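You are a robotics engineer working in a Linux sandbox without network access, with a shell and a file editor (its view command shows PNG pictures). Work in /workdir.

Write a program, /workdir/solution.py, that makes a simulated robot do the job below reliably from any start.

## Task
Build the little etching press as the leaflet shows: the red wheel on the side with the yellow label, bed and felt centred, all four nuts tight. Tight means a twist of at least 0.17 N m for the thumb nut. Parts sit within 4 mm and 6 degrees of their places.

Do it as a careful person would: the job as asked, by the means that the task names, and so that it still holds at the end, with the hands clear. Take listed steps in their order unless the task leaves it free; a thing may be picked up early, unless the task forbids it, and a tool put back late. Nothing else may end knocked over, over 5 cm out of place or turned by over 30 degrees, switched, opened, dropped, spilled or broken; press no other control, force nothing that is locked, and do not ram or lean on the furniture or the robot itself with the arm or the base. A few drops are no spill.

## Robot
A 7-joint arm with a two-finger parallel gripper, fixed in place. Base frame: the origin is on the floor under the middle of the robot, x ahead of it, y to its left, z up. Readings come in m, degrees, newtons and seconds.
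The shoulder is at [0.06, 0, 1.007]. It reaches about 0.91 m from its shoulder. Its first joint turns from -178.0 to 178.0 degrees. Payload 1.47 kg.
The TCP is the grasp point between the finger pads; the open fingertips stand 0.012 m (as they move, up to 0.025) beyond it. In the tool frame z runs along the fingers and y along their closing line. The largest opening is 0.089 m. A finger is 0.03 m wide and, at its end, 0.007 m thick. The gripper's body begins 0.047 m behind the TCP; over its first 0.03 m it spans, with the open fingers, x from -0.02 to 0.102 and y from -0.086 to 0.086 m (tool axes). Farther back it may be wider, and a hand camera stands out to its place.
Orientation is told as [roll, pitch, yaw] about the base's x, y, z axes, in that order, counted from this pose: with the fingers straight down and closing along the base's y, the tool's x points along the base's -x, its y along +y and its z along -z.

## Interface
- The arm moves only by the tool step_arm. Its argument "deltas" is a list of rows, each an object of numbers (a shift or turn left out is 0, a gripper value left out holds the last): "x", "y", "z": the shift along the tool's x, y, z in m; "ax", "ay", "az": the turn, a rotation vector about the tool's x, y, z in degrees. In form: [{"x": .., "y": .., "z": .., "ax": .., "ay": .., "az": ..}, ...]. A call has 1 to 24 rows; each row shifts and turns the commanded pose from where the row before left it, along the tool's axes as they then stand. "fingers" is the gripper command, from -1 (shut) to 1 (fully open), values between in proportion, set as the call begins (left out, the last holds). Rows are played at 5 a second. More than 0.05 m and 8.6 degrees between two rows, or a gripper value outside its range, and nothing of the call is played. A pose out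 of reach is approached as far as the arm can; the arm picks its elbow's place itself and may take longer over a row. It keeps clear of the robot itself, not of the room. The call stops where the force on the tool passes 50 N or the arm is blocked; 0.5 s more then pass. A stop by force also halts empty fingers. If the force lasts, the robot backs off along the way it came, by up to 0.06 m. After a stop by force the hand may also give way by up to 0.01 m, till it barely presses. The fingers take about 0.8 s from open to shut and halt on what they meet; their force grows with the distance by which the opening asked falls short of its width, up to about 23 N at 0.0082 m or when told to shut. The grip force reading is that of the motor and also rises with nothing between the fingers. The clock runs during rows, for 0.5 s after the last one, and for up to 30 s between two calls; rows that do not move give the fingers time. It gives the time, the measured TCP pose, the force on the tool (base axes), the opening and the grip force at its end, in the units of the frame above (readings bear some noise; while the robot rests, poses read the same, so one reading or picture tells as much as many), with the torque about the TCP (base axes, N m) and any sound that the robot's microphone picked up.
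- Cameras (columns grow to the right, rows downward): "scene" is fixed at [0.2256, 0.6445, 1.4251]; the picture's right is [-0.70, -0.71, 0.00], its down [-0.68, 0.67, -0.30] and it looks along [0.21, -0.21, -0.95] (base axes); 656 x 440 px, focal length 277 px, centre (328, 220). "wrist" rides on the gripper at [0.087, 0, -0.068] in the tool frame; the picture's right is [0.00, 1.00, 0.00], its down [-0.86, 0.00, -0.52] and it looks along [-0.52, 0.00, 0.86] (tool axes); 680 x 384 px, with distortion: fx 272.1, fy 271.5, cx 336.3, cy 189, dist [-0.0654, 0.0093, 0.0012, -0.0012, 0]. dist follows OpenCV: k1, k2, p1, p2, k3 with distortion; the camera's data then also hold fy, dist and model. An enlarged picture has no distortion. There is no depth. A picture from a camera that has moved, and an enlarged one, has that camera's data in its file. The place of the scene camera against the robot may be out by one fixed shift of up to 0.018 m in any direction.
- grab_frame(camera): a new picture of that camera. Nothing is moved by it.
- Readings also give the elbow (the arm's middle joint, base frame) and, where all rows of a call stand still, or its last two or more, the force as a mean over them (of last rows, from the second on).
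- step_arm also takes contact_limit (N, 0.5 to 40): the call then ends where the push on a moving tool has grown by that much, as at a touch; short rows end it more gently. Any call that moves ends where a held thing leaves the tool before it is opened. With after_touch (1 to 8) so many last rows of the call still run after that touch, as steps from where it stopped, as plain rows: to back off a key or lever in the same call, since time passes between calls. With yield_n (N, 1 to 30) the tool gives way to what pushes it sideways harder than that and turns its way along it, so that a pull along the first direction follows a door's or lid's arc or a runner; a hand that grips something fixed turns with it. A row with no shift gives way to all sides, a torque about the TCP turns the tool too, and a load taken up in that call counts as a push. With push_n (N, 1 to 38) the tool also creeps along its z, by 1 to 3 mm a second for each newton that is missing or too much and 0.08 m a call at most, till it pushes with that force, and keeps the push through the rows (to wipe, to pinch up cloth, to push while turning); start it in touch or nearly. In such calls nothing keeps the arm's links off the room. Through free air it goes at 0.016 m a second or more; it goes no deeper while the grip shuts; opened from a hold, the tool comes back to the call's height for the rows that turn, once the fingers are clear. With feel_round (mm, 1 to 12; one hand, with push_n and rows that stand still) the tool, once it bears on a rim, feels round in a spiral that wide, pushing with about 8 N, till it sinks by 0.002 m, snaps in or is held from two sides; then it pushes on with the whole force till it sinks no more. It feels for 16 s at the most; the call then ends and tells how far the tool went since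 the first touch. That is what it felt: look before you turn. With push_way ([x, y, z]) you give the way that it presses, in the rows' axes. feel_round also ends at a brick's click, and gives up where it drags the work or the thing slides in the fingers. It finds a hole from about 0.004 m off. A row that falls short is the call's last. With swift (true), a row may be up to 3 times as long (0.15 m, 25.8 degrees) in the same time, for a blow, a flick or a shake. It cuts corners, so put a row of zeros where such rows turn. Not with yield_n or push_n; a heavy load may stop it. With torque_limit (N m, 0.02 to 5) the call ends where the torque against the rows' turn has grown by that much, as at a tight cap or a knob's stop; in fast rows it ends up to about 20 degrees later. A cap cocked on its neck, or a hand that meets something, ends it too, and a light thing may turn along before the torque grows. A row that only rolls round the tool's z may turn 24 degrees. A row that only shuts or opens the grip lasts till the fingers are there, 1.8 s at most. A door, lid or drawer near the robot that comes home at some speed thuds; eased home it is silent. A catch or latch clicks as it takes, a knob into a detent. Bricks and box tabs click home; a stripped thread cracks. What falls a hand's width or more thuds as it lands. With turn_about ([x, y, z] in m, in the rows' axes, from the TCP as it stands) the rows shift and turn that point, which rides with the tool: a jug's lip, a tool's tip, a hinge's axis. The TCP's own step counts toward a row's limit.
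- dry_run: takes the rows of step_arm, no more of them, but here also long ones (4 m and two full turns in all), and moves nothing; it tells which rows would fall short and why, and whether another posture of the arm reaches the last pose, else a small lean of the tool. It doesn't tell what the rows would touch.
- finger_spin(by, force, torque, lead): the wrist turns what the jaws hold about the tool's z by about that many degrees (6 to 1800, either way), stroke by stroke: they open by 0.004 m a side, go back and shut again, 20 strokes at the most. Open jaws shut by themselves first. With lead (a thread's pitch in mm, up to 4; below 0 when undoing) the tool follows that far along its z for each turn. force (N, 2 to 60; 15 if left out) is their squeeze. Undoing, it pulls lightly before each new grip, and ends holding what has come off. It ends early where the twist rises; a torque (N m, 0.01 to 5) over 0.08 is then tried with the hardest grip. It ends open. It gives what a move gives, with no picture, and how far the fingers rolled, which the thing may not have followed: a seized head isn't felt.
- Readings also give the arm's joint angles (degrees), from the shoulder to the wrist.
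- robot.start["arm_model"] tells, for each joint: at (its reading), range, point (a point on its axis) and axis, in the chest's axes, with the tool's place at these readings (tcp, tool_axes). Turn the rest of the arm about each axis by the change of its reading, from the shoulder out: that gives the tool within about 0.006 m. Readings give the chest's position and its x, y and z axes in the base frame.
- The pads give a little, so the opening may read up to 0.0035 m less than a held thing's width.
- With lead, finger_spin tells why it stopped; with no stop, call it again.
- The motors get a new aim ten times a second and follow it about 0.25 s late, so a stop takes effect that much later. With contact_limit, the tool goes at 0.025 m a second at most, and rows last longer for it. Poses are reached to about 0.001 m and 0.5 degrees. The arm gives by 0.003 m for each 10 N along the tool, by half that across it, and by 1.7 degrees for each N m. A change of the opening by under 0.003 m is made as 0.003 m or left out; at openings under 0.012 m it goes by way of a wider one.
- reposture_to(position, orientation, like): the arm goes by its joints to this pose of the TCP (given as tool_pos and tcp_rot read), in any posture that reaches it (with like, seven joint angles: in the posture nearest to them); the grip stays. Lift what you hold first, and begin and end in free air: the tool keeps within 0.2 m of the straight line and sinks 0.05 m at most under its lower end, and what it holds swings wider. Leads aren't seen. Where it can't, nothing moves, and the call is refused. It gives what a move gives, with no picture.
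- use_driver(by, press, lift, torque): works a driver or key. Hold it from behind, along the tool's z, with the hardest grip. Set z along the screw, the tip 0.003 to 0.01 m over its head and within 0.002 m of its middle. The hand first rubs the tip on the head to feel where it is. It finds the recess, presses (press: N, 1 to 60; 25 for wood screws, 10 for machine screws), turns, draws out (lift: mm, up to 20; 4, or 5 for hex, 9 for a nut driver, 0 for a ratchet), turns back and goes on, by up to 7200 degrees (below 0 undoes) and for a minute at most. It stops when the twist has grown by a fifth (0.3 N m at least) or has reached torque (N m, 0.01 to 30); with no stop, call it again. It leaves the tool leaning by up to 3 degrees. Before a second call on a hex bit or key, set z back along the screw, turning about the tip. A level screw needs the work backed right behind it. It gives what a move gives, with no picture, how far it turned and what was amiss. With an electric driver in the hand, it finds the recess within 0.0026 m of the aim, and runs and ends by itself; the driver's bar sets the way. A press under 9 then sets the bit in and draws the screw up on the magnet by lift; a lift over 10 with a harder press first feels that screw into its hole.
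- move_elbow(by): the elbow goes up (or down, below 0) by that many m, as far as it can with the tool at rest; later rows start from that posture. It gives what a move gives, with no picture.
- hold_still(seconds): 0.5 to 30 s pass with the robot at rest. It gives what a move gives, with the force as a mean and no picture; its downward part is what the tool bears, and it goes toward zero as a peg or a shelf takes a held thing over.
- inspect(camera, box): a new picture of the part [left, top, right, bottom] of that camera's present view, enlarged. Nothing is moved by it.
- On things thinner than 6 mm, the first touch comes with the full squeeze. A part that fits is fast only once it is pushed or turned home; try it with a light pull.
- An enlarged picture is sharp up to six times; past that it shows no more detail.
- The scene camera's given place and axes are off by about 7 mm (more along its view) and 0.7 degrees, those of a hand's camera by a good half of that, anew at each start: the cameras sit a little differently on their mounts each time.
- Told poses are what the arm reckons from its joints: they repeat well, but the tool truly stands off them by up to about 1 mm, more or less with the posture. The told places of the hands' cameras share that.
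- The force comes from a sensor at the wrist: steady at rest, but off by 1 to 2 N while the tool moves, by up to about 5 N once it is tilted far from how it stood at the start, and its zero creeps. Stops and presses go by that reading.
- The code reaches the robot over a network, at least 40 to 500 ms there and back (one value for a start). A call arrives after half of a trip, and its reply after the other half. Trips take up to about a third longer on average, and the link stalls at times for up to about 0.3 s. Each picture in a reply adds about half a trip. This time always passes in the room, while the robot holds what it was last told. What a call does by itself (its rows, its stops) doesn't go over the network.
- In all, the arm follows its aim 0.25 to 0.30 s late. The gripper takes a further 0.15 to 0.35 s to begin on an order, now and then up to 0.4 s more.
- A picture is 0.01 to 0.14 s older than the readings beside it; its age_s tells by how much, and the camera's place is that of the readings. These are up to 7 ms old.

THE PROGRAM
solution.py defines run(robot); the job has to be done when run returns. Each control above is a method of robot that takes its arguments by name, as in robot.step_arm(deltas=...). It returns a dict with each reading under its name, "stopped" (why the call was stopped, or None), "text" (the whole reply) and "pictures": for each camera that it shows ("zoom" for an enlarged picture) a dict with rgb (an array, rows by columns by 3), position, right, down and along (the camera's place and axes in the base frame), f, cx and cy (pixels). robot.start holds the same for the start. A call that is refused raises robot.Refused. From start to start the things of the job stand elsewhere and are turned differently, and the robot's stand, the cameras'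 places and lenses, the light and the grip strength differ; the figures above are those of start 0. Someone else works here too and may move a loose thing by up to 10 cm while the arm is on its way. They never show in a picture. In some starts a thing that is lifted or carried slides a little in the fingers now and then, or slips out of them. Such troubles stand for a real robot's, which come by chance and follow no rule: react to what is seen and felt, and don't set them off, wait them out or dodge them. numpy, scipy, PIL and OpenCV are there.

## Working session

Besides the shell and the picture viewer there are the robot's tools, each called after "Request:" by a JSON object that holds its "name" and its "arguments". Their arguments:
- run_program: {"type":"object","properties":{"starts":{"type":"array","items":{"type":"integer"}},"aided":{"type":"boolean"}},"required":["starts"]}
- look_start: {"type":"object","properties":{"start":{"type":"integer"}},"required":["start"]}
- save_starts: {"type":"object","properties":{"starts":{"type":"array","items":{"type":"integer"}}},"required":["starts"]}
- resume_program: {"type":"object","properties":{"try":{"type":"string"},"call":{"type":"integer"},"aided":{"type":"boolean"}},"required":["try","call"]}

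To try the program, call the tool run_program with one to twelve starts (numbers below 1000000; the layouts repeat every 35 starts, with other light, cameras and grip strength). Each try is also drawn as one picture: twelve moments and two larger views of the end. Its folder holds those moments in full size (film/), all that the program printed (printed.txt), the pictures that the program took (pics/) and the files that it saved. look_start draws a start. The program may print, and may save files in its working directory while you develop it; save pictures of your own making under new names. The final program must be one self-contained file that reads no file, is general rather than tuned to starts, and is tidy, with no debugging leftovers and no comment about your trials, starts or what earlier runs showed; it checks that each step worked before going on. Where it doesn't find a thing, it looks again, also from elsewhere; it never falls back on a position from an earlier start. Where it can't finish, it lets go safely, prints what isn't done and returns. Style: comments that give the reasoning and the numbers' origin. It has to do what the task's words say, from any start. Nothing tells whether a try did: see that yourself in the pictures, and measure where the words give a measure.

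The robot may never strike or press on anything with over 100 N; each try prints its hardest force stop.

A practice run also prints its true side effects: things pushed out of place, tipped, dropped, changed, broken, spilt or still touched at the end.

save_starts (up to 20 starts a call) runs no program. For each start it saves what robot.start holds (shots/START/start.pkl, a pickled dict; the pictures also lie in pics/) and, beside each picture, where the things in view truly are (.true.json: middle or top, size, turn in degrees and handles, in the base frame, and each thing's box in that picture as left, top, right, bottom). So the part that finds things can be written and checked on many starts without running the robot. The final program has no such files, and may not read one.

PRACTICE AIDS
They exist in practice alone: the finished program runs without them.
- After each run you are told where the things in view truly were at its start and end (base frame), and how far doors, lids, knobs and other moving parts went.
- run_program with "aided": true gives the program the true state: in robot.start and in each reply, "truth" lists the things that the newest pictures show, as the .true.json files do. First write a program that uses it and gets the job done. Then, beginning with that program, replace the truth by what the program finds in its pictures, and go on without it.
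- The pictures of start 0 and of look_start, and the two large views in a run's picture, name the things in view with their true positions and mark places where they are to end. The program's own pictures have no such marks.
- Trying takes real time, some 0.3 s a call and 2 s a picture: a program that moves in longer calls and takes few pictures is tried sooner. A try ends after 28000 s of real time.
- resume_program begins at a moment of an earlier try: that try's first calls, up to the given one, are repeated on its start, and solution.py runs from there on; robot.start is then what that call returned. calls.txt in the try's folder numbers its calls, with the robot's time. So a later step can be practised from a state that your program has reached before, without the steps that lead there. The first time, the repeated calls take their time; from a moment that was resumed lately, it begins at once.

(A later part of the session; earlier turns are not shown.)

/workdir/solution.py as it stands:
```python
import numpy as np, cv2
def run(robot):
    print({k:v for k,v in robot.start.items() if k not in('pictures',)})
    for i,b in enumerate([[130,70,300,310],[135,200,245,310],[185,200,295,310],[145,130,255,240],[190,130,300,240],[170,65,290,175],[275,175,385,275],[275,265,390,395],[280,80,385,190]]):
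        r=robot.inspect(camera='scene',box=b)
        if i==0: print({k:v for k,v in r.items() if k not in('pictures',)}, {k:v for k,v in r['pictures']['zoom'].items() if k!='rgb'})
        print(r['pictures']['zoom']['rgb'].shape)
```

View /workdir/m1.png

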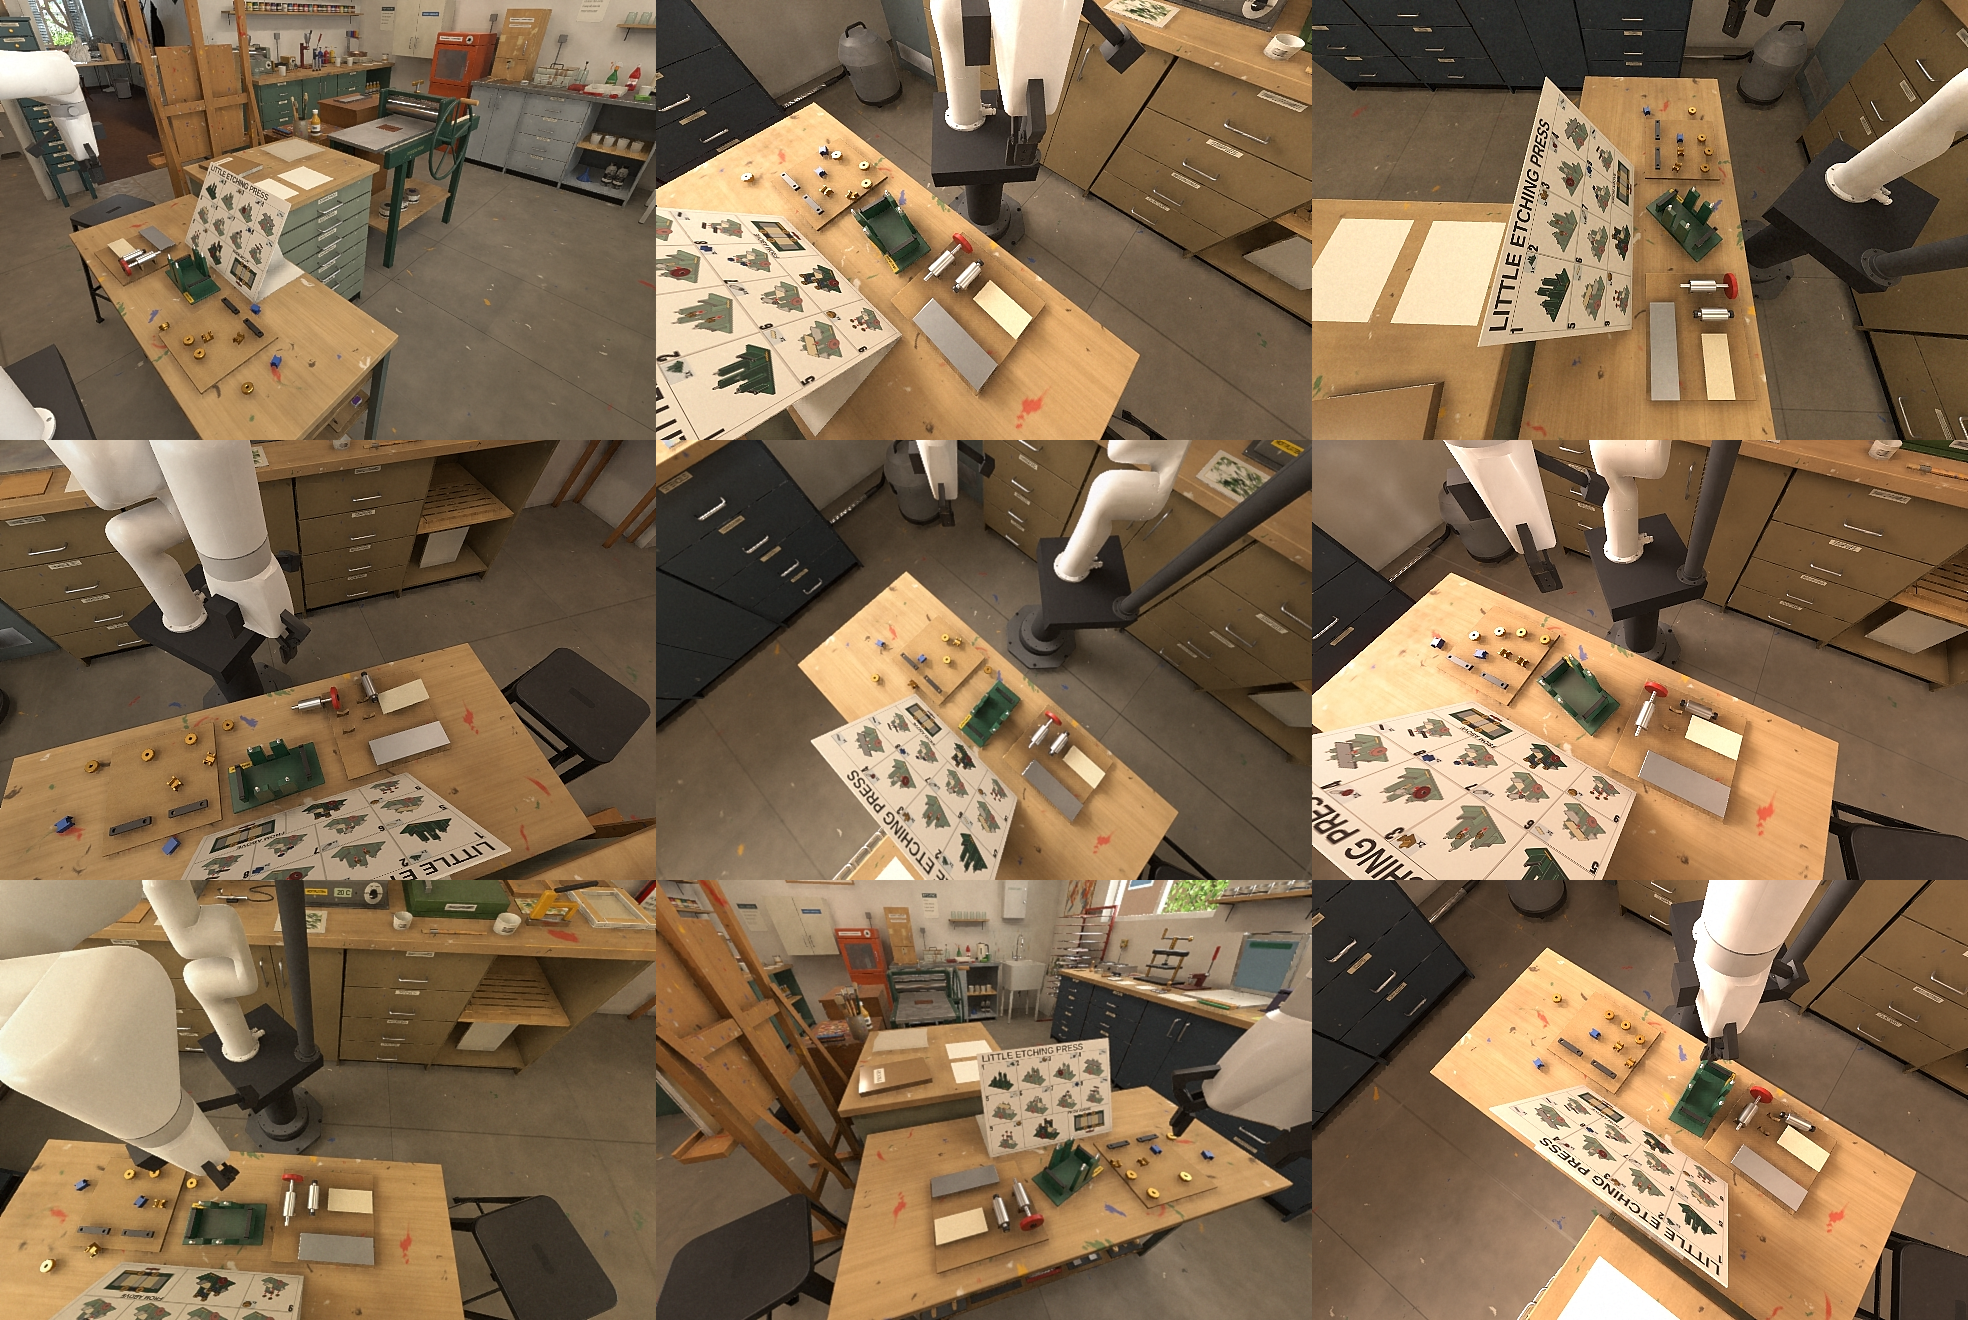

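```bash
cd /workdir; cat > tab.py <<'EOF'
import json,pickle,numpy as np,sys
for i in range(20):
    s=pickle.load(open(f'shots/{i}/start.pkl','rb'))
    th={}
    T=[]
    for c in('scene','wrist'):
        for t in json.load(open(f'shots/{i}/pics/000_{c}.true.json'))['things']:
            if not any(t['name']==u['name'] and t['centre']==u['centre'] for u in T): T.append(t)
    b=[t for t in T if t['name']=='yoke bar']
    b=[t for t in T if t['name']=='press bed'][0]
    a=np.radians(b['yaw']); R=np.array([[np.cos(a),np.sin(a)],[-np.sin(a),np.cos(a)]])
    print('--',i,'tool',s['tool_pos'],s['tcp_rot'],'shz',s['chest position'][2],'bed',b['centre'],b['yaw'],'cam',np.round(s['pictures']['scene']['position'],2),s['pictures']['scene']['f'], 'robot',np.round(R@(np.array([.06,0])-b['centre'][:2]),2), len(T))
    print('   ',' | '.join('%s %d,%d,%d y%d t%d'%(''.join(w[:2] for w in t['name'].split()),*np.round(1000*R@(np.array(t['centre'][:2])-b['centre'][:2])),round(1000*(t['centre'][2]-.74)),(t['yaw']-b['yaw']+180)%360-180,t['tilt']) for t in T if t is not b))
EOF
python3 tab.py
```

```text
-- 0 tool [0.0947, 0.4343, 1.06] [0.0, 0.0, 0.0] shz 1.0072 bed [0.217, 0.74, 0.76] -45.0 cam [0.23 0.64 1.43] 277.4 robot [ 0.41 -0.63] 16
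    prfr 267,-59,55 y178 t0 | drro 118,-95,38 y0 t1 | fepa -33,-89,18 y-17 t0 | toro 38,-141,21 y14 t7 | brbe 390,-47,8 y9 t0 | prbl 449,-69,16 y-23 t0 | yoba 467,0,21 y0 t0 | brbe 494,-66,16 y0 t0 | prbl 673,-92,8 y-118 t0 | yoba 573,0,21 y0 t0 | thnu 439,-132,15 y0 t0 | thnu 503,-150,15 y142 t0 | thnu 557,-137,15 y41 t0 | thnu 626,-104,15 y124 t0 | robo 30,-69,16 y0 t0
-- 1 tool [0.1126, 0.4652, 1.062] [0.0, 0.0, -0.1] shz 1.007 bed [0.183, 0.696, 0.76] -48.0 cam [0.39 0.49 1.43] 287.1 robot [ 0.43 -0.56] 16
    prfr 265,4,55 y2 t0 | drro 119,-95,38 y0 t1 | fepa -44,-111,18 y8 t0 | toro 25,-89,21 y6 t52 | brbe 482,-116,16 y-57 t0 | prbl 442,-31,16 y-39 t0 | yoba 459,30,21 y3 t0 | brbe 503,-2,16 y90 t0 | prbl 597,124,8 y69 t0 | yoba 565,35,21 y3 t0 | thnu 438,-104,15 y3 t0 | thnu 376,-120,7 y-103 t0 | thnu 525,-73,15 y34 t0 | thnu 651,7,7 y125 t0 | robo 31,-69,16 y0 t0
-- 2 tool [0.3675, 0.1335, 1.0609] [-0.1, 0.0, 0.0] shz 1.0069 bed [0.147, 0.599, 0.76] -45.0 cam [0.22 0.49 1.43] 249.4 robot [ 0.36 -0.49] 16
    prfr 249,-88,55 y69 t0 | drro 117,-96,38 y0 t1 | fepa -30,-105,18 y0 t0 | toro 59,-147,26 y175 t15 | brbe 442,-67,16 y0 t0 | prbl 546,-68,16 y0 t0 | yoba 467,0,21 y0 t0 | brbe 494,-68,16 y0 t0 | prbl 587,-34,16 y96 t0 | yoba 573,0,21 y0 t0 | thnu 386,-156,7 y-141 t0 | thnu 391,-108,7 y177 t0 | thnu 515,-138,15 y-121 t0 | thnu 675,19,7 y88 t0 | fibo 520,-70,8 y0 t0
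-- 3 tool [0.3274, 0.3233, 1.0331] [0.0, 0.0, 0.1] shz 1.007 bed [0.182, 0.634, 0.76] -45.0 cam [0.23 0.64 1.27] 222.4 robot [ 0.36 -0.53] 16
    prfr 282,-15,55 y-5 t0 | drro 194,-136,22 y-108 t15 | fepa -30,-96,18 y-13 t0 | toro 11,-66,25 y-112 t12 | brbe 436,-49,16 y102 t0 | prbl 545,-67,16 y0 t0 | yoba 467,0,21 y0 t0 | brbe 503,-81,16 y133 t0 | prbl 639,-27,12 y-179 t25 | yoba 573,0,21 y0 t0 | thnu 377,-118,7 y-86 t0 | thnu 493,-132,15 y0 t0 | thnu 547,-132,15 y0 t0 | thnu 602,-76,15 y-36 t0 | prle 264,160,133 y1 t0
-- 4 tool [0.3861, 0.0655, 1.0866] [0.0, 0.0, -0.1] shz 1.0071 bed [0.146, 0.643, 0.76] -44.0 cam [0.06 0.64 1.43] 263.5 robot [ 0.38 -0.52] 16
    prfr 267,-12,55 y-7 t0 | drro 118,-98,38 y0 t1 | fepa -30,-106,18 y0 t0 | toro 62,-106,30 y0 t0 | brbe 514,-111,16 y-21 t0 | prbl 550,54,13 y67 t23 | yoba 449,11,21 y-1 t0 | brbe 511,-64,16 y-21 t0 | prbl 603,-79,16 y80 t0 | yoba 555,9,21 y-1 t0 | thnu 419,-120,15 y-1 t0 | thnu 364,-144,7 y-114 t0 | thnu 474,-124,15 y-91 t0 | thnu 662,-41,7 y19 t0 | fibo 501,-60,8 y-1 t0
-- 5 tool [0.475, 0.2429, 1.0049] [0.0, 0.1, 0.0] shz 1.007 bed [0.146, 0.674, 0.76] -43.0 cam [0.07 0.65 1.43] 219.8 robot [ 0.4  -0.55] 16
    prfr 273,-41,55 y-6 t0 | drro 118,-97,38 y0 t1 | fepa -31,-105,18 y0 t0 | toro 24,-150,21 y111 t0 | brbe 431,-78,16 y-171 t0 | prbl 562,-83,16 y-174 t0 | yoba 471,-19,21 y-2 t0 | brbe 481,-71,16 y139 t0 | prbl 644,-10,13 y157 t21 | yoba 577,-23,21 y-2 t0 | thnu 422,-133,15 y32 t0 | thnu 510,-169,15 y-66 t0 | thnu 559,-128,15 y-179 t0 | thnu 697,-158,7 y-86 t0 | fibo 521,-91,8 y-2 t0
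-- 6 tool [0.4672, -0.0086, 1.0697] [0.0, 0.0, 0.0] shz 1.0069 bed [0.182, 0.617, 0.76] -48.0 cam [0.06 0.49 1.27] 219.8 robot [ 0.38 -0.5 ] 16
    prfr 266,15,55 y3 t0 | drro 118,-96,38 y0 t1 | fepa -30,-105,18 y0 t0 | toro 62,-104,30 y0 t0 | brbe 369,-116,8 y-118 t0 | prbl 527,4,16 y-104 t0 | yoba 453,36,21 y3 t0 | brbe 484,-30,16 y3 t0 | prbl 661,-57,8 y-104 t0 | yoba 559,41,21 y3 t0 | thnu 539,-77,15 y8 t0 | thnu 493,-77,15 y132 t0 | thnu 381,-35,12 y89 t90 | thnu 688,1,7 y175 t0 | fibo 510,-31,8 y3 t0
-- 7 tool [0.2616, 0.4543, 1.0534] [0.0, 0.0, -0.1] shz 1.0072 bed [0.142, 0.67, 0.76] -44.0 cam [ 0.41 -0.63  1.44] 327.3 robot [ 0.41 -0.54] 16
    prfr 290,-11,55 y1 t0 | drro 165,-165,19 y173 t12 | fepa -30,-106,18 y0 t0 | toro 62,-106,30 y0 t0 | brbe 564,-116,16 y-32 t0 | prbl 571,-50,16 y-176 t0 | yoba 471,-5,21 y-1 t0 | brbe 509,-42,16 y-21 t0 | prbl 686,60,8 y-35 t0 | yoba 577,-7,21 y-1 t0 | thnu 440,-136,15 y-1 t0 | thnu 517,-137,15 y-54 t0 | thnu 380,-95,7 y-30 t0 | thnu 688,-105,7 y2 t0 | prle 243,154,133 y-1 t0
-- 8 tool [0.4092, 0.3435, 1.0256] [0.0, -0.1, 0.0] shz 1.007 bed [0.122, 0.628, 0.76] -48.0 cam [0.39 0.64 1.27] 314.3 robot [ 0.43 -0.47] 16
    prfr 239,-75,55 y-100 t0 | drro 118,-96,38 y0 t1 | fepa -29,-106,18 y0 t0 | toro 63,-105,30 y0 t0 | brbe 373,-136,8 y21 t0 | prbl 523,-40,16 y-87 t0 | yoba 454,20,21 y3 t0 | brbe 564,-4,16 y-1 t0 | prbl 676,-81,8 y95 t0 | yoba 560,26,21 y3 t0 | thnu 433,-113,15 y3 t0 | thnu 383,-56,12 y-84 t90 | thnu 493,-90,15 y-93 t0 | thnu 671,-29,7 y-96 t0 | prle 259,165,133 y3 t0
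-- 9 tool [0.4337, 0.2688, 1.0249] [0.0, 0.0, 0.0] shz 1.0069 bed [0.151, 0.737, 0.76] -43.0 cam [0.06 0.51 1.27] 219.8 robot [ 0.44 -0.6 ] 16
    prfr 274,-33,55 y2 t0 | drro 118,-97,38 y0 t1 | fepa 38,-105,58 y176 t120 | toro 34,-101,21 y2 t7 | brbe 366,-166,8 y26 t0 | prbl 552,-89,16 y65 t0 | yoba 461,-17,21 y-2 t0 | brbe 485,-85,16 y-2 t0 | prbl 591,69,8 y130 t0 | yoba 567,-21,21 y-2 t0 | thnu 408,-122,15 y-19 t0 | thnu 483,-150,15 y-2 t0 | thnu 537,-152,15 y-2 t0 | thnu 608,-143,15 y33 t0 | fibo 512,-89,8 y-2 t0
-- 10 tool [0.391, 0.3637, 1.0813] [0.0, 0.0, 0.0] shz 1.0071 bed [0.52, 0.471, 0.76] -87.0 cam [ 0.24 -0.63  1.44] 336.9 robot [ 0.45 -0.48] 16
    prfr 280,-27,55 y-6 t0 | drro 118,-95,38 y0 t1 | fepa -30,-105,18 y0 t0 | toro 63,-104,30 y0 t0 | brbe 509,-114,16 y-100 t0 | prbl 518,27,8 y17 t90 | yoba 468,-18,21 y-3 t0 | brbe 569,-65,16 y-72 t0 | prbl 683,-44,8 y114 t0 | yoba 574,-23,21 y-3 t0 | thnu 396,-168,11 y52 t51 | thnu 487,-151,15 y-3 t0 | thnu 541,-154,15 y-3 t0 | thnu 687,-128,7 y132 t0 | robo 30,-70,16 y0 t0
-- 11 tool [-0.0003, 0.4085, 1.0552] [0.0, 0.0, 0.0] shz 1.0072 bed [0.11, 0.627, 0.76] -47.0 cam [0.05 0.64 1.27] 241.9 robot [ 0.42 -0.46] 16
    prfr 271,-64,55 y171 t0 | drro 118,-95,38 y0 t1 | fepa -30,-105,18 y0 t0 | toro 62,-105,30 y0 t0 | brbe 417,-57,16 y28 t0 | prbl 543,-42,16 y2 t0 | yoba 462,22,21 y2 t0 | brbe 478,-20,16 y10 t0 | prbl 604,-87,16 y152 t0 | yoba 568,25,21 y2 t0 | thnu 420,-101,15 y65 t0 | thnu 474,-131,15 y-133 t0 | thnu 560,-102,15 y77 t0 | thnu 674,96,7 y112 t0 | robo 30,-70,16 y0 t0
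-- 12 tool [0.4439, 0.1687, 1.0428] [0.0, 0.0, 0.0] shz 1.0068 bed [0.139, 0.663, 0.76] -43.0 cam [0.23 0.64 1.27] 219.8 robot [ 0.39 -0.54] 16
    prfr 275,-65,55 y39 t0 | drro 117,-97,38 y0 t1 | fepa -31,-104,18 y0 t0 | toro 61,-105,30 y0 t0 | brbe 441,-59,16 y-30 t0 | prbl 544,-76,16 y-2 t0 | yoba 468,-6,21 y-2 t0 | brbe 492,-74,16 y-2 t0 | prbl 665,20,8 y-164 t0 | yoba 574,-10,21 y-2 t0 | thnu 435,-137,15 y-2 t0 | thnu 493,-156,15 y-9 t0 | thnu 543,-141,15 y-2 t0 | thnu 663,-126,7 y166 t0 | fibo 519,-78,8 y-2 t0
-- 13 tool [0.1859, 0.4309, 1.0428] [0.0, 0.0, -0.1] shz 1.0067 bed [0.111, 0.705, 0.76] -45.0 cam [0.39 0.64 1.43] 303.5 robot [ 0.46 -0.53] 16
    prfr 293,-16,55 y2 t0 | drro 173,-148,22 y-100 t15 | fepa -27,-102,33 y-4 t22 | toro 35,-153,21 y0 t7 | brbe 421,-87,16 y56 t0 | prbl 505,54,8 y37 t90 | yoba 467,0,21 y0 t0 | brbe 493,-56,16 y129 t0 | prbl 704,-42,8 y23 t0 | yoba 573,0,21 y0 t0 | thnu 377,-155,7 y-97 t0 | thnu 457,-142,15 y72 t0 | thnu 547,-132,15 y0 t0 | thnu 665,-144,7 y-24 t0 | prle 237,151,133 y0 t0
-- 14 tool [0.461, 0.0162, 1.012] [-0.1, -0.1, -0.1] shz 1.0072 bed [0.214, 0.71, 0.76] -45.0 cam [0.4  0.49 1.42] 219.8 robot [ 0.39 -0.61] 16
    prfr 262,-33,55 y92 t0 | drro 119,-95,38 y0 t1 | fepa -29,-105,18 y0 t0 | toro 62,-105,30 y0 t0 | brbe 490,-125,16 y108 t0 | prbl 532,-9,16 y-90 t0 | yoba 448,23,21 y0 t0 | brbe 496,69,11 y4 t32 | prbl 674,49,8 y21 t0 | yoba 554,23,21 y0 t0 | thnu 356,-126,7 y133 t0 | thnu 472,-60,15 y163 t0 | thnu 528,-108,15 y0 t0 | thnu 598,134,7 y-33 t0 | fibo 501,-47,8 y0 t0
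-- 15 tool [0.2628, 0.3127, 1.021] [0.1, -0.1, 0.0] shz 1.0072 bed [0.145, 0.673, 0.76] -43.0 cam [0.22 0.64 1.27] 235.6 robot [ 0.4  -0.55] 16
    prfr 285,-74,55 y-17 t0 | drro 118,-95,38 y0 t1 | fepa -29,-105,18 y0 t0 | toro 18,-147,21 y-89 t0 | brbe 443,-83,16 y-2 t0 | prbl 548,-59,16 y-165 t0 | yoba 471,-18,21 y-2 t0 | brbe 494,-86,16 y-2 t0 | prbl 677,-41,8 y104 t0 | yoba 577,-22,21 y-2 t0 | thnu 425,-158,15 y-153 t0 | thnu 491,-150,15 y-2 t0 | thnu 544,-131,15 y-177 t0 | thnu 595,-94,15 y61 t0 | fibo 521,-90,8 y-2 t0
-- 16 tool [0.2779, 0.4223, 1.0231] [0.0, 0.0, 0.0] shz 1.007 bed [0.217, 0.67, 0.76] -45.0 cam [0.21 0.64 1.43] 249.5 robot [ 0.36 -0.58] 16
    prfr 272,-35,55 y3 t0 | drro 119,-96,38 y0 t1 | fepa -30,-105,18 y0 t0 | toro 62,-105,30 y0 t0 | brbe 442,-67,16 y0 t0 | prbl 492,-69,16 y-116 t0 | yoba 467,-1,21 y0 t0 | brbe 561,39,15 y-36 t34 | prbl 668,-99,8 y-137 t0 | yoba 573,-1,21 y0 t0 | thnu 484,-140,15 y145 t0 | thnu 382,-122,7 y156 t0 | thnu 548,-132,15 y0 t0 | thnu 651,76,7 y3 t0 | robo 30,-70,16 y0 t0
-- 17 tool [0.3926, 0.3305, 1.0609] [0.0, 0.0, 0.0] shz 1.0071 bed [0.323, 0.705, 0.76] -45.0 cam [0.07 0.51 1.27] 219.8 robot [ 0.31 -0.68] 16
    prfr 277,-42,55 y19 t0 | drro 118,-95,38 y0 t1 | fepa -30,-105,18 y0 t0 | toro 62,-105,30 y0 t0 | brbe 416,-52,16 y-23 t0 | prbl 564,-42,16 y-95 t0 | yoba 467,0,21 y0 t0 | brbe 494,-67,16 y0 t0 | prbl 703,-92,8 y-116 t0 | yoba 573,0,21 y0 t0 | thnu 427,-95,15 y-9 t0 | thnu 441,-151,15 y-47 t0 | thnu 561,-135,15 y-62 t0 | thnu 663,-7,7 y83 t0 | fibo 520,-70,8 y0 t0
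-- 18 tool [0.2652, 0.4494, 1.0508] [0.0, 0.0, 0.0] shz 1.007 bed [0.112, 0.698, 0.76] -48.0 cam [0.4  0.64 1.42] 285.1 robot [ 0.48 -0.51] 16
    prfr 225,-71,55 y-83 t0 | drro 118,-97,38 y0 t1 | fepa -30,-105,18 y0 t0 | toro 13,-150,21 y100 t0 | brbe 420,-27,16 y-91 t0 | prbl 543,-35,16 y3 t0 | yoba 460,28,21 y3 t0 | brbe 473,-45,16 y-91 t0 | prbl 607,115,8 y164 t0 | yoba 566,34,21 y3 t0 | thnu 439,-92,15 y148 t0 | thnu 493,-102,15 y3 t0 | thnu 548,-99,15 y3 t0 | thnu 697,-55,7 y-167 t0 | prle 266,173,133 y3 t0
-- 19 tool [0.1944, 0.3629, 1.0632] [0.0, 0.0, 0.0] shz 1.0071 bed [0.141, 0.739, 0.76] -41.0 cam [0.06 0.65 1.43] 289.0 robot [ 0.42 -0.61] 16
    prfr 279,-49,55 y0 t0 | drro 118,-95,38 y0 t1 | fepa -29,-105,18 y0 t0 | toro 19,-150,21 y-97 t0 | brbe 495,-186,16 y146 t0 | prbl 461,-61,16 y-166 t0 | yoba 469,-28,21 y-4 t0 | brbe 491,-97,16 y-4 t0 | prbl 695,-185,8 y-35 t0 | yoba 575,-35,21 y-4 t0 | thnu 417,-126,15 y56 t0 | thnu 476,-141,15 y-77 t0 | thnu 539,-184,15 y106 t0 | thnu 688,-52,7 y107 t0 | fibo 517,-101,8 y-4 t0
```

```bash
cd /workdir; mkdir -p dev; cat > dev/base0.py <<'EOF'
import numpy as np, cv2, time, pickle
from scipy.spatial.transform import Rotation as Rot
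R0=np.diag([-1.,1,-1])
def Rz(d): return Rot.from_euler('z',d,degrees=True).as_matrix()
def Ry(d): return Rot.from_euler('y',d,degrees=True).as_matrix()
def Rx(d): return Rot.from_euler('x',d,degrees=True).as_matrix()
CAMP=np.array([.087,0,-.068])
class Arm:
    def __init__(s,robot):
        s.r=robot; s.take(robot.start)
    def take(s,r):
        s.last=r; s.p=np.array(r['tool_pos']); s.R=Rot.from_euler('xyz',r['tcp_rot'],degrees=True).as_matrix()@R0
        return r
    def rows(s,p,R,step=.04,turn=8,p0=None,Rs=None):
        p0=s.p if p0 is None else p0; Rs=s.R if Rs is None else Rs
        rv=Rot.from_matrix(Rs.T@R).as_rotvec()
        n=int(max(1,np.ceil(np.linalg.norm(p-p0)/step),np.ceil(np.degrees(np.linalg.norm(rv))/turn)))
        out=[];Rc=Rs
        for i in range(n):
            d=Rc.T@(p-p0)/n; a=np.degrees(rv)/n
            out.append(dict(x=d[0],y=d[1],z=d[2],ax=a[0],ay=a[1],az=a[2]))
            Rc=Rc@Rot.from_rotvec(rv/n).as_matrix()
        return [{k:float(v) for k,v in o.items()} for o in out]
    def go(s,p,R=None,step=.04,**kw):
        R=s.R if R is None else R; p=np.array(p,float)
        rows=s.rows(p,R,step)
        while rows:
            t=time.time()
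            r=s.take(s.r.step_arm(deltas=rows[:24],**kw)); rows=rows[24:]
            if r['stopped']: break
        print('go err',np.round(1000*(s.p-p),1),np.round(np.degrees(Rot.from_matrix(s.R@R.T).as_rotvec()),2),r['stopped'],'F',r['force'],'M',r['moment'],'w',r['grip_width'],r['finger_force'],'t',r['t'],r['joint angles'])
        return r
    def view(s,target,dist,yaw,tilt):
        """camera looks at target from dist; tilt = angle of line of sight from vertical"""
        R=Rz(yaw)@Ry(31.2-tilt)@R0
        al=R@np.array([-.52,0,.86])/np.hypot(.52,.86)
        return s.go(np.array(target)-al*dist-R@CAMP,R)
    def zoom(s,z,cx=336,cy=189):
        w,h=680/z/2,384/z/2
        return s.r.inspect(camera='wrist',box=[int(cx-w),int(cy-h),int(cx+w),int(cy+h)])
EOF
cat dev/base0.py > solution.py; cat >> solution.py <<'EOF'
def run(robot):
    a=Arm(robot)
    T={t['name']:t for t in robot.start['truth']}
    f=np.array(T['press frame']['centre'])
    t=time.time()
    r=a.view(f,.30,45,0); print(r['text'],r['pictures'].keys(), time.time()-t)
    t=time.time();a.zoom(2.2); print(time.time()-t)
    a.view(f,.25,45,45); a.zoom(2)
    a.view(f+[.15,.15,.08],.35,45,60); a.zoom(1.5)
    a.zoom(4,280,160);a.zoom(4,420,160);a.zoom(4,280,240);a.zoom(4,420,240)
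    a.view(f,.30,45,0)
    a.view(f,.25,-45,45); a.zoom(2)
    a.view(f,.25,0,35); a.zoom(2)
EOF
```

```text
(no output)
```

Request:
{"name": "run_program", "arguments": {"starts": [16], "aided": true}}

```text
start 16: the program ran to its end; ended at 15 s after 15 calls; force stops 0; side effects: none; picture: runs/003_start16/film.png
truly, at the start (base frame, m): press frame middle [0.385, 0.453, 0.795], turned -42.0 degrees; drive roller middle [0.233, 0.518, 0.778], turned -45.0 degrees; press bed middle [0.217, 0.67, 0.76], turned -45.0 degrees; felt pad middle [0.122, 0.617, 0.758], turned -45.0 degrees; top roller middle [0.187, 0.552, 0.77], turned -45.0 degrees; brass bearing middle [0.482, 0.31, 0.756], turned -45.0 degrees; pressure block middle [0.516, 0.273, 0.756], turned -161.0 degrees; yoke bar middle [0.547, 0.339, 0.761], turned -45.0 degrees; brass bearing middle [0.641, 0.301, 0.755], turned -81.0 degrees; pressure block middle [0.619, 0.128, 0.748], turned 178.0 degrees; yoke bar middle [0.622, 0.264, 0.761], turned -45.0 degrees; thumb nut middle [0.46, 0.229, 0.755], turned 100.0 degrees; thumb nut middle [0.401, 0.314, 0.747], turned 111.0 degrees; thumb nut middle [0.511, 0.189, 0.755], turned -45.0 degrees; thumb nut middle [0.731, 0.264, 0.747], turned -42.0 degrees; roller board middle [0.189, 0.599, 0.756], turned -45.0 degrees
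truly, at the end (base frame, m): press frame middle [0.385, 0.453, 0.795], turned -42.0 degrees; drive roller middle [0.233, 0.518, 0.778], turned -45.0 degrees; press bed middle [0.217, 0.67, 0.76], turned -45.0 degrees; felt pad middle [0.122, 0.617, 0.758], turned -45.0 degrees; top roller middle [0.187, 0.552, 0.77], turned -45.0 degrees; brass bearing middle [0.482, 0.31, 0.756], turned -45.0 degrees; pressure block middle [0.516, 0.273, 0.756], turned -161.0 degrees; yoke bar middle [0.547, 0.339, 0.761], turned -45.0 degrees; brass bearing middle [0.641, 0.301, 0.755], turned -81.0 degrees; pressure block middle [0.619, 0.128, 0.748], turned 178.0 degrees; yoke bar middle [0.622, 0.264, 0.761], turned -45.0 degrees; thumb nut middle [0.46, 0.229, 0.755], turned 100.0 degrees; thumb nut middle [0.401, 0.314, 0.747], turned 111.0 degrees; thumb nut middle [0.511, 0.189, 0.755], turned -45.0 degrees; thumb nut middle [0.731, 0.264, 0.747], turned -42.0 degrees; press leaflet middle [0.525, 0.581, 0.873], turned -45.0 degrees
go err [-29.4 -12.6   7.2] [ 2.53 -6.49 -9.22] None F [-0.1, 0.0, 0.5] M [0.01, -0.04, 0.0] w 0.0888 0.0 t 2.1 [51.8, 56.7, 4.1, 24.3, 2.9, 122.9, -159.3]
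t: 2.1
tool_pos: [0.3835, 0.4683, 0.999]
tcp_rot: [-2.5, 24.6, 34.6]
force: [-0.1, 0.0, 0.5]
moment: [0.01, -0.04, 0.0]
grip_width: 0.0888
finger_force: 0.0
joint angles: [51.8, 56.7, 4.1, 24.3, 2.9, 122.9, -159.3]
elbow: [0.2261, 0.2168, 1.1239]
out of reach, approached as far as the arm can: row 6 (row 6: the arm is stretched; short by 0.011 m and 4.0 degrees)
joints allow a turn about the tool's z of: [340.0, -20.0]
chest position: [0.0001, -0.0001, 1.007]
chest axes: [[1.0, 0.0, 0.0], [0.0, 1.0, 0.0], [0.0, 0.0, 1.0]] dict_keys([]) 1.0203289985656738
0.5710840225219727
go err [ 0.3  0.2 -0.6] [ 0.14  0.28 -0.23] None F [-0.1, 0.0, 0.0] M [0.01, -0.01, 0.0] w 0.0888 0.1 t 4.4 [55.2, -3.1, 1.3, 131.9, -3.9, 37.8, -165.4]
go err [-0.4  0.9 -0.1] [-0.32 -0.18 -0.09] None F [0.2, -0.1, -0.5] M [0.05, 0.0, 0.01] w 0.0888 0.0 t 6.1 [53.7, 0.0, 1.7, 117.0, -9.3, 35.2, -163.2]
go err [-3.  -3.5  9.8] [ 9.34 -8.9   0.17] None F [-0.3, 0.2, 0.7] M [0.01, -0.09, 0.01] w 0.0888 0.1 t 9.5 [51.6, 52.6, 3.2, 30.8, 0.5, 114.6, -171.2]
go err [-1.4 -0.7 -1.6] [-0.42 -0.01  0.03] None F [0.3, -0.1, -0.3] M [0.0, 0.03, -0.01] w 0.0888 0.0 t 12.8 [77.1, 26.6, -12.9, 89.0, -7.8, 70.3, -66.8]
go err [0.2 0.  0.2] [0.4  0.1  0.03] None F [-0.4, -0.1, 0.0] M [0.01, -0.03, 0.0] w 0.0888 0.1 t 14.8 [67.8, 11.2, -8.4, 108.7, -1.6, 58.0, -119.6]
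```

```bash
cd /workdir; cat > mont.py <<'EOF'
import cv2,numpy as np,glob,sys
# mont.py out cols scale files...
out,cols,sc=sys.argv[1],int(sys.argv[2]),float(sys.argv[3])
fs=sys.argv[4:]
ims=[cv2.imread(f) for f in fs]
h=max(i.shape[0] for i in ims); w=max(i.shape[1] for i in ims)
def pad(i,f):
    o=np.zeros((h,w,3),np.uint8); o[:i.shape[0],:i.shape[1]]=i
    o=cv2.resize(o,None,fx=sc,fy=sc,interpolation=cv2.INTER_AREA if sc<1 else cv2.INTER_CUBIC)
    cv2.putText(o,f.split('/')[-1][:-4],(3,12),0,.45,(0,255,255),1); return o
ims=[pad(i,f) for i,f in zip(ims,fs)]
while len(ims)%cols: ims.append(ims[0]*0)
cv2.imwrite(out,np.vstack([np.hstack(ims[k:k+cols]) for k in range(0,len(ims),cols)]))
EOF
python3 mont.py m.png 3 1 runs/003_start16/pics/*zoom.png; cat runs/003_start16/pics/001_zoom.json; cat runs/003_start16/calls.txt | cut -c1-200
```

```text
1 2.1 s step_arm
2 2.3 s inspect
3 4.4 s step_arm
4 4.5 s inspect
5 6.1 s step_arm
6 6.2 s inspect
7 6.5 s inspect
8 6.7 s inspect
9 6.9 s inspect
10 7.1 s inspect
11 9.5 s step_arm
12 12.8 s step_arm
13 12.9 s inspect
14 14.8 s step_arm
15 15.0 s inspect
cat: runs/003_start16/pics/001_zoom.json: No such file or directory
```

View /workdir/m.png

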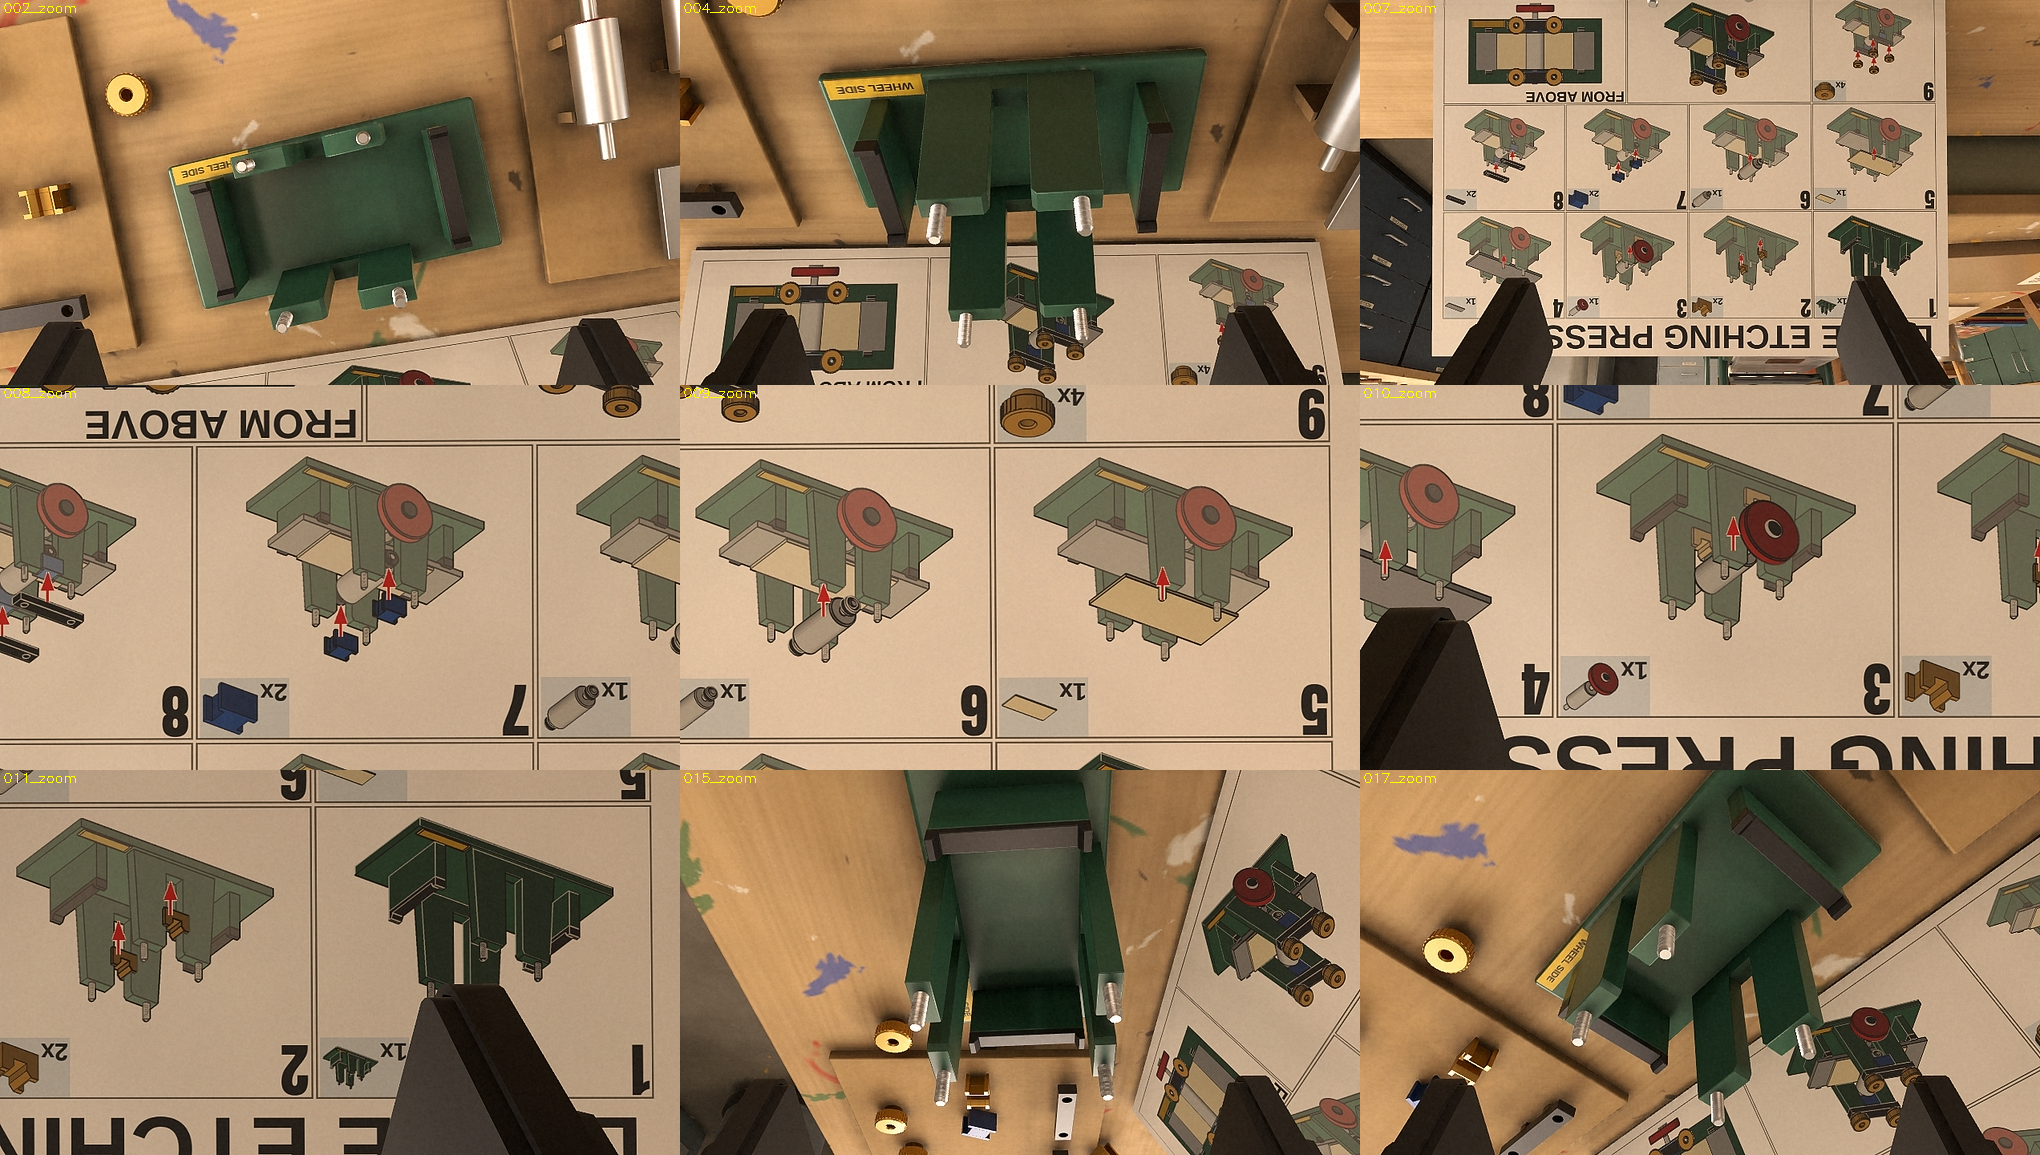

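```bash
cd /workdir; cat dev/base0.py > solution.py; cat >> solution.py <<'EOF'
def run(robot):
    a=Arm(robot)
    T={}
    for t in robot.start['truth']: T.setdefault(t['name'],[]).append(np.array(t['centre']))
    print(T)
    def shot(p,z):
        c=a.p+a.R@CAMP; v=a.R.T@(np.array(p)-c)
        x=v[1]; y=v@[-.855,0,-.519]; d=v@[-.519,0,.855]
        a.zoom(z,336+272*x/d,189+272*y/d)
    f=T['press frame'][0]
    a.go([.3,.3,1.0],Rz(45)@R0)
    for n,z in (('brass bearing',6),('pressure block',6),('thumb nut',6),('yoke bar',4),('drive roller',2.5),('top roller',3),('felt pad',2.3)):
        p=sorted(T[n],key=lambda q:np.hypot(*q[:2]))[0]
        az=np.degrees(np.arctan2(p[1],p[0]))
        for yaw,tilt in ((45,0 if np.hypot(*p[:2])<.6 else 15),(45,60),(-30 if az<45 else 120,50)):
            a.go(a.p+[0,0,.05])
            a.view(p,.2,yaw,tilt); shot(p,z)
        a.go(a.p+[0,0,.1])
EOF
```

```text
(no output)
```

Request:
{"name": "run_program", "arguments": {"starts": [11], "aided": true}}

```text
start 11: the program ran to its end; ended at 90 s after 71 calls; force stops 0; side effects: none; picture: runs/004_start11/film.png
truly, at the start (base frame, m): press frame middle [0.248, 0.385, 0.795], turned 124.0 degrees; drive roller middle [0.121, 0.476, 0.778], turned -47.0 degrees; press bed middle [0.11, 0.627, 0.76], turned -47.0 degrees; felt pad middle [0.013, 0.577, 0.758], turned -47.0 degrees; top roller middle [0.076, 0.51, 0.77], turned -47.0 degrees; brass bearing middle [0.353, 0.283, 0.756], turned -19.0 degrees; pressure block middle [0.45, 0.201, 0.756], turned -45.0 degrees; yoke bar middle [0.441, 0.304, 0.761], turned -45.0 degrees; brass bearing middle [0.421, 0.264, 0.756], turned -37.0 degrees; pressure block middle [0.458, 0.126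, 0.756], turned 105.0 degrees; yoke bar middle [0.516, 0.229, 0.761], turned -45.0 degrees; thumb nut middle [0.322, 0.251, 0.755], turned 18.0 degrees; thumb nut middle [0.337, 0.191, 0.755], turned -180.0 degrees; thumb nut middle [0.417, 0.148, 0.755], turned 30.0 degrees; thumb nut middle [0.64, 0.199, 0.747], turned 65.0 degrees; roller board middle [0.079, 0.557, 0.756], turned -47.0 degrees
truly, at the end (base frame, m): press frame middle [0.248, 0.385, 0.795], turned 124.0 degrees; drive roller middle [0.121, 0.476, 0.778], turned -47.0 degrees; press bed middle [0.11, 0.627, 0.76], turned -47.0 degrees; felt pad middle [0.013, 0.577, 0.758], turned -47.0 degrees; top roller middle [0.076, 0.51, 0.77], turned -47.0 degrees; brass bearing middle [0.353, 0.283, 0.756], turned -19.0 degrees; pressure block middle [0.45, 0.201, 0.756], turned -45.0 degrees; yoke bar middle [0.441, 0.304, 0.761], turned -45.0 degrees; brass bearing middle [0.421, 0.264, 0.756], turned -37.0 degrees; pressure block middle [0.458, 0.126, 0.756], turned 105.0 degrees; yoke bar middle [0.516, 0.229, 0.761], turned -45.0 degrees; thumb nut middle [0.322, 0.251, 0.755], turned 18.0 degrees; thumb nut middle [0.337, 0.191, 0.755], turned -180.0 degrees; thumb nut middle [0.417, 0.148, 0.755], turned 30.0 degrees; thumb nut middle [0.64, 0.199, 0.747], turned 65.0 degrees; roller board middle [0.079, 0.557, 0.756], turned -47.0 degrees
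45.4, -50.2, 38.5, -92.3]
go err [-0.7  1.  -1.5] [ 0.08  0.26 -0.04] None F [0.9, -0.8, 0.9] M [0.08, 0.1, 0.01] w 0.0887 0.0 t 64.6 [-13.5, 85.5, 100.6, 137.0, -80.3, 74.9, -175.6]
go err [-0.7 -0.8  1.2] [-0.04 -0.13 -0.03] None F [0.5, -0.6, 0.7] M [0.06, 0.06, -0.01] w 0.0887 0.0 t 65.9 [-9.9, 82.3, 115.3, 130.0, -68.7, 84.9, -175.4]
go err [-0.2  0.2  0.6] [-0.05  0.08  0.03] None F [0.6, -1.0, 0.8] M [0.11, 0.07, 0.0] w 0.0887 0.0 t 66.9 [-7.0, 79.9, 121.3, 124.3, -64.1, 89.9, -175.4]
go err [ 1.5  0.6 -1. ] [ 0.1  -0.46  0.05] None F [0.0, -0.4, 0.9] M [0.09, -0.05, -0.03] w 0.0887 0.0 t 70.0 [37.0, 71.6, 79.7, 72.5, -42.0, 100.7, -116.2]
go err [0.6 0.  1. ] [ 0.  -0.  -0.2] None F [0.2, -0.1, 1.1] M [0.07, -0.04, 0.0] w 0.0887 0.2 t 71.0 [38.3, 68.7, 82.7, 68.0, -40.1, 106.2, -115.3]
go err [ 0.1  0.2 -0. ] [0.1  0.52 0.04] None F [1.3, 0.0, -0.5] M [0.06, 0.14, 0.07] w 0.0887 0.0 t 73.2 [17.8, 44.0, 90.9, 136.0, -84.7, 67.1, -66.7]
go err [-0.4 -0.3 -0.3] [-0.25 -0.25  0.21] None F [1.7, -0.3, -1.0] M [0.09, 0.16, 0.1] w 0.0887 0.1 t 74.3 [12.4, 42.6, 100.3, 134.2, -77.7, 70.7, -72.3]
go err [-0.1 -0.1  0.4] [-0.04 -0.13 -0.13] None F [0.6, -0.5, 0.8] M [0.04, 0.06, 0.0] w 0.0887 0.0 t 76.9 [-4.7, 70.5, 94.8, 133.6, -75.7, 61.6, -170.7]
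go err [-0.2 -0.4  0.3] [ 0.   0.  -0.2] None F [0.4, -0.6, 0.5] M [0.07, 0.05, -0.01] w 0.0887 0.1 t 78.2 [-6.1, 66.5, 108.6, 127.9, -62.5, 70.6, -173.8]
go err [ 0.7 -0.1  0. ] [ 0.22  0.02 -0.03] None F [1.2, -0.8, 1.0] M [0.1, 0.13, 0.01] w 0.0887 0.1 t 79.2 [-5.3, 65.2, 114.4, 123.0, -57.9, 76.0, -174.9]
go err [-0.2  0.1 -0.1] [-0.13  0.01  0.25] None F [0.5, 0.2, 1.2] M [0.05, -0.01, -0.02] w 0.0887 0.0 t 81.9 [62.2, 72.6, 64.0, 43.9, -33.2, 103.3, -122.2]
go err [-0.6  0.1 -1.1] [0. 0. 0.] None F [0.1, 0.1, -0.2] M [-0.03, 0.01, 0.0] w 0.0887 0.1 t 83.0 [67.0, 70.6, 63.2, 34.1, -31.6, 110.6, -122.8]
go err [1.  0.4 0.4] [-0.06 -0.06 -0.05] None F [1.4, 0.2, -0.3] M [0.0, 0.17, 0.06] w 0.0887 0.1 t 85.2 [50.7, 33.6, 63.2, 119.2, -74.0, 57.6, -67.9]
go err [-1.2 -1.1  0. ] [-0.01  0.13  0.05] None F [1.4, -0.4, -0.4] M [0.08, 0.16, 0.07] w 0.0887 0.0 t 86.3 [45.0, 28.8, 70.4, 118.4, -67.0, 59.7, -73.7]
go err [-0.4  0.5 -0.3] [ 0.17  0.1  -0.1 ] None F [0.7, -1.0, 1.0] M [0.1, 0.07, 0.0] w 0.0887 0.1 t 88.9 [16.2, 53.6, 80.5, 122.6, -65.8, 45.8, -168.4]
go err [-0.2  0.2  0.6] [ 0.05 -0.08 -0.13] None F [0.8, -0.6, 0.8] M [0.07, 0.09, 0.01] w 0.0887 0.0 t 90.2 [10.6, 49.8, 94.5, 118.1, -54.2, 56.5, -173.5]
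```

```bash
cd /workdir; F=(runs/004_start11/pics/*zoom.png); python3 mont.py m.png 3 1 ${F[@]:0:12};  python3 mont.py m2.png 3 1 ${F[@]:12}; cat ${F[0]%.png}.json
```

```text
{"position": [0.3543, 0.2834, 0.9546], "right": [-0.707, 0.7072, 0.0033], "down": [0.7072, 0.707, -0.0023], "along": [-0.0039, 0.0007, -1.0], "f": 1616.3, "cx": 347.6, "cy": 204.4, "age_s": 0.03}
```

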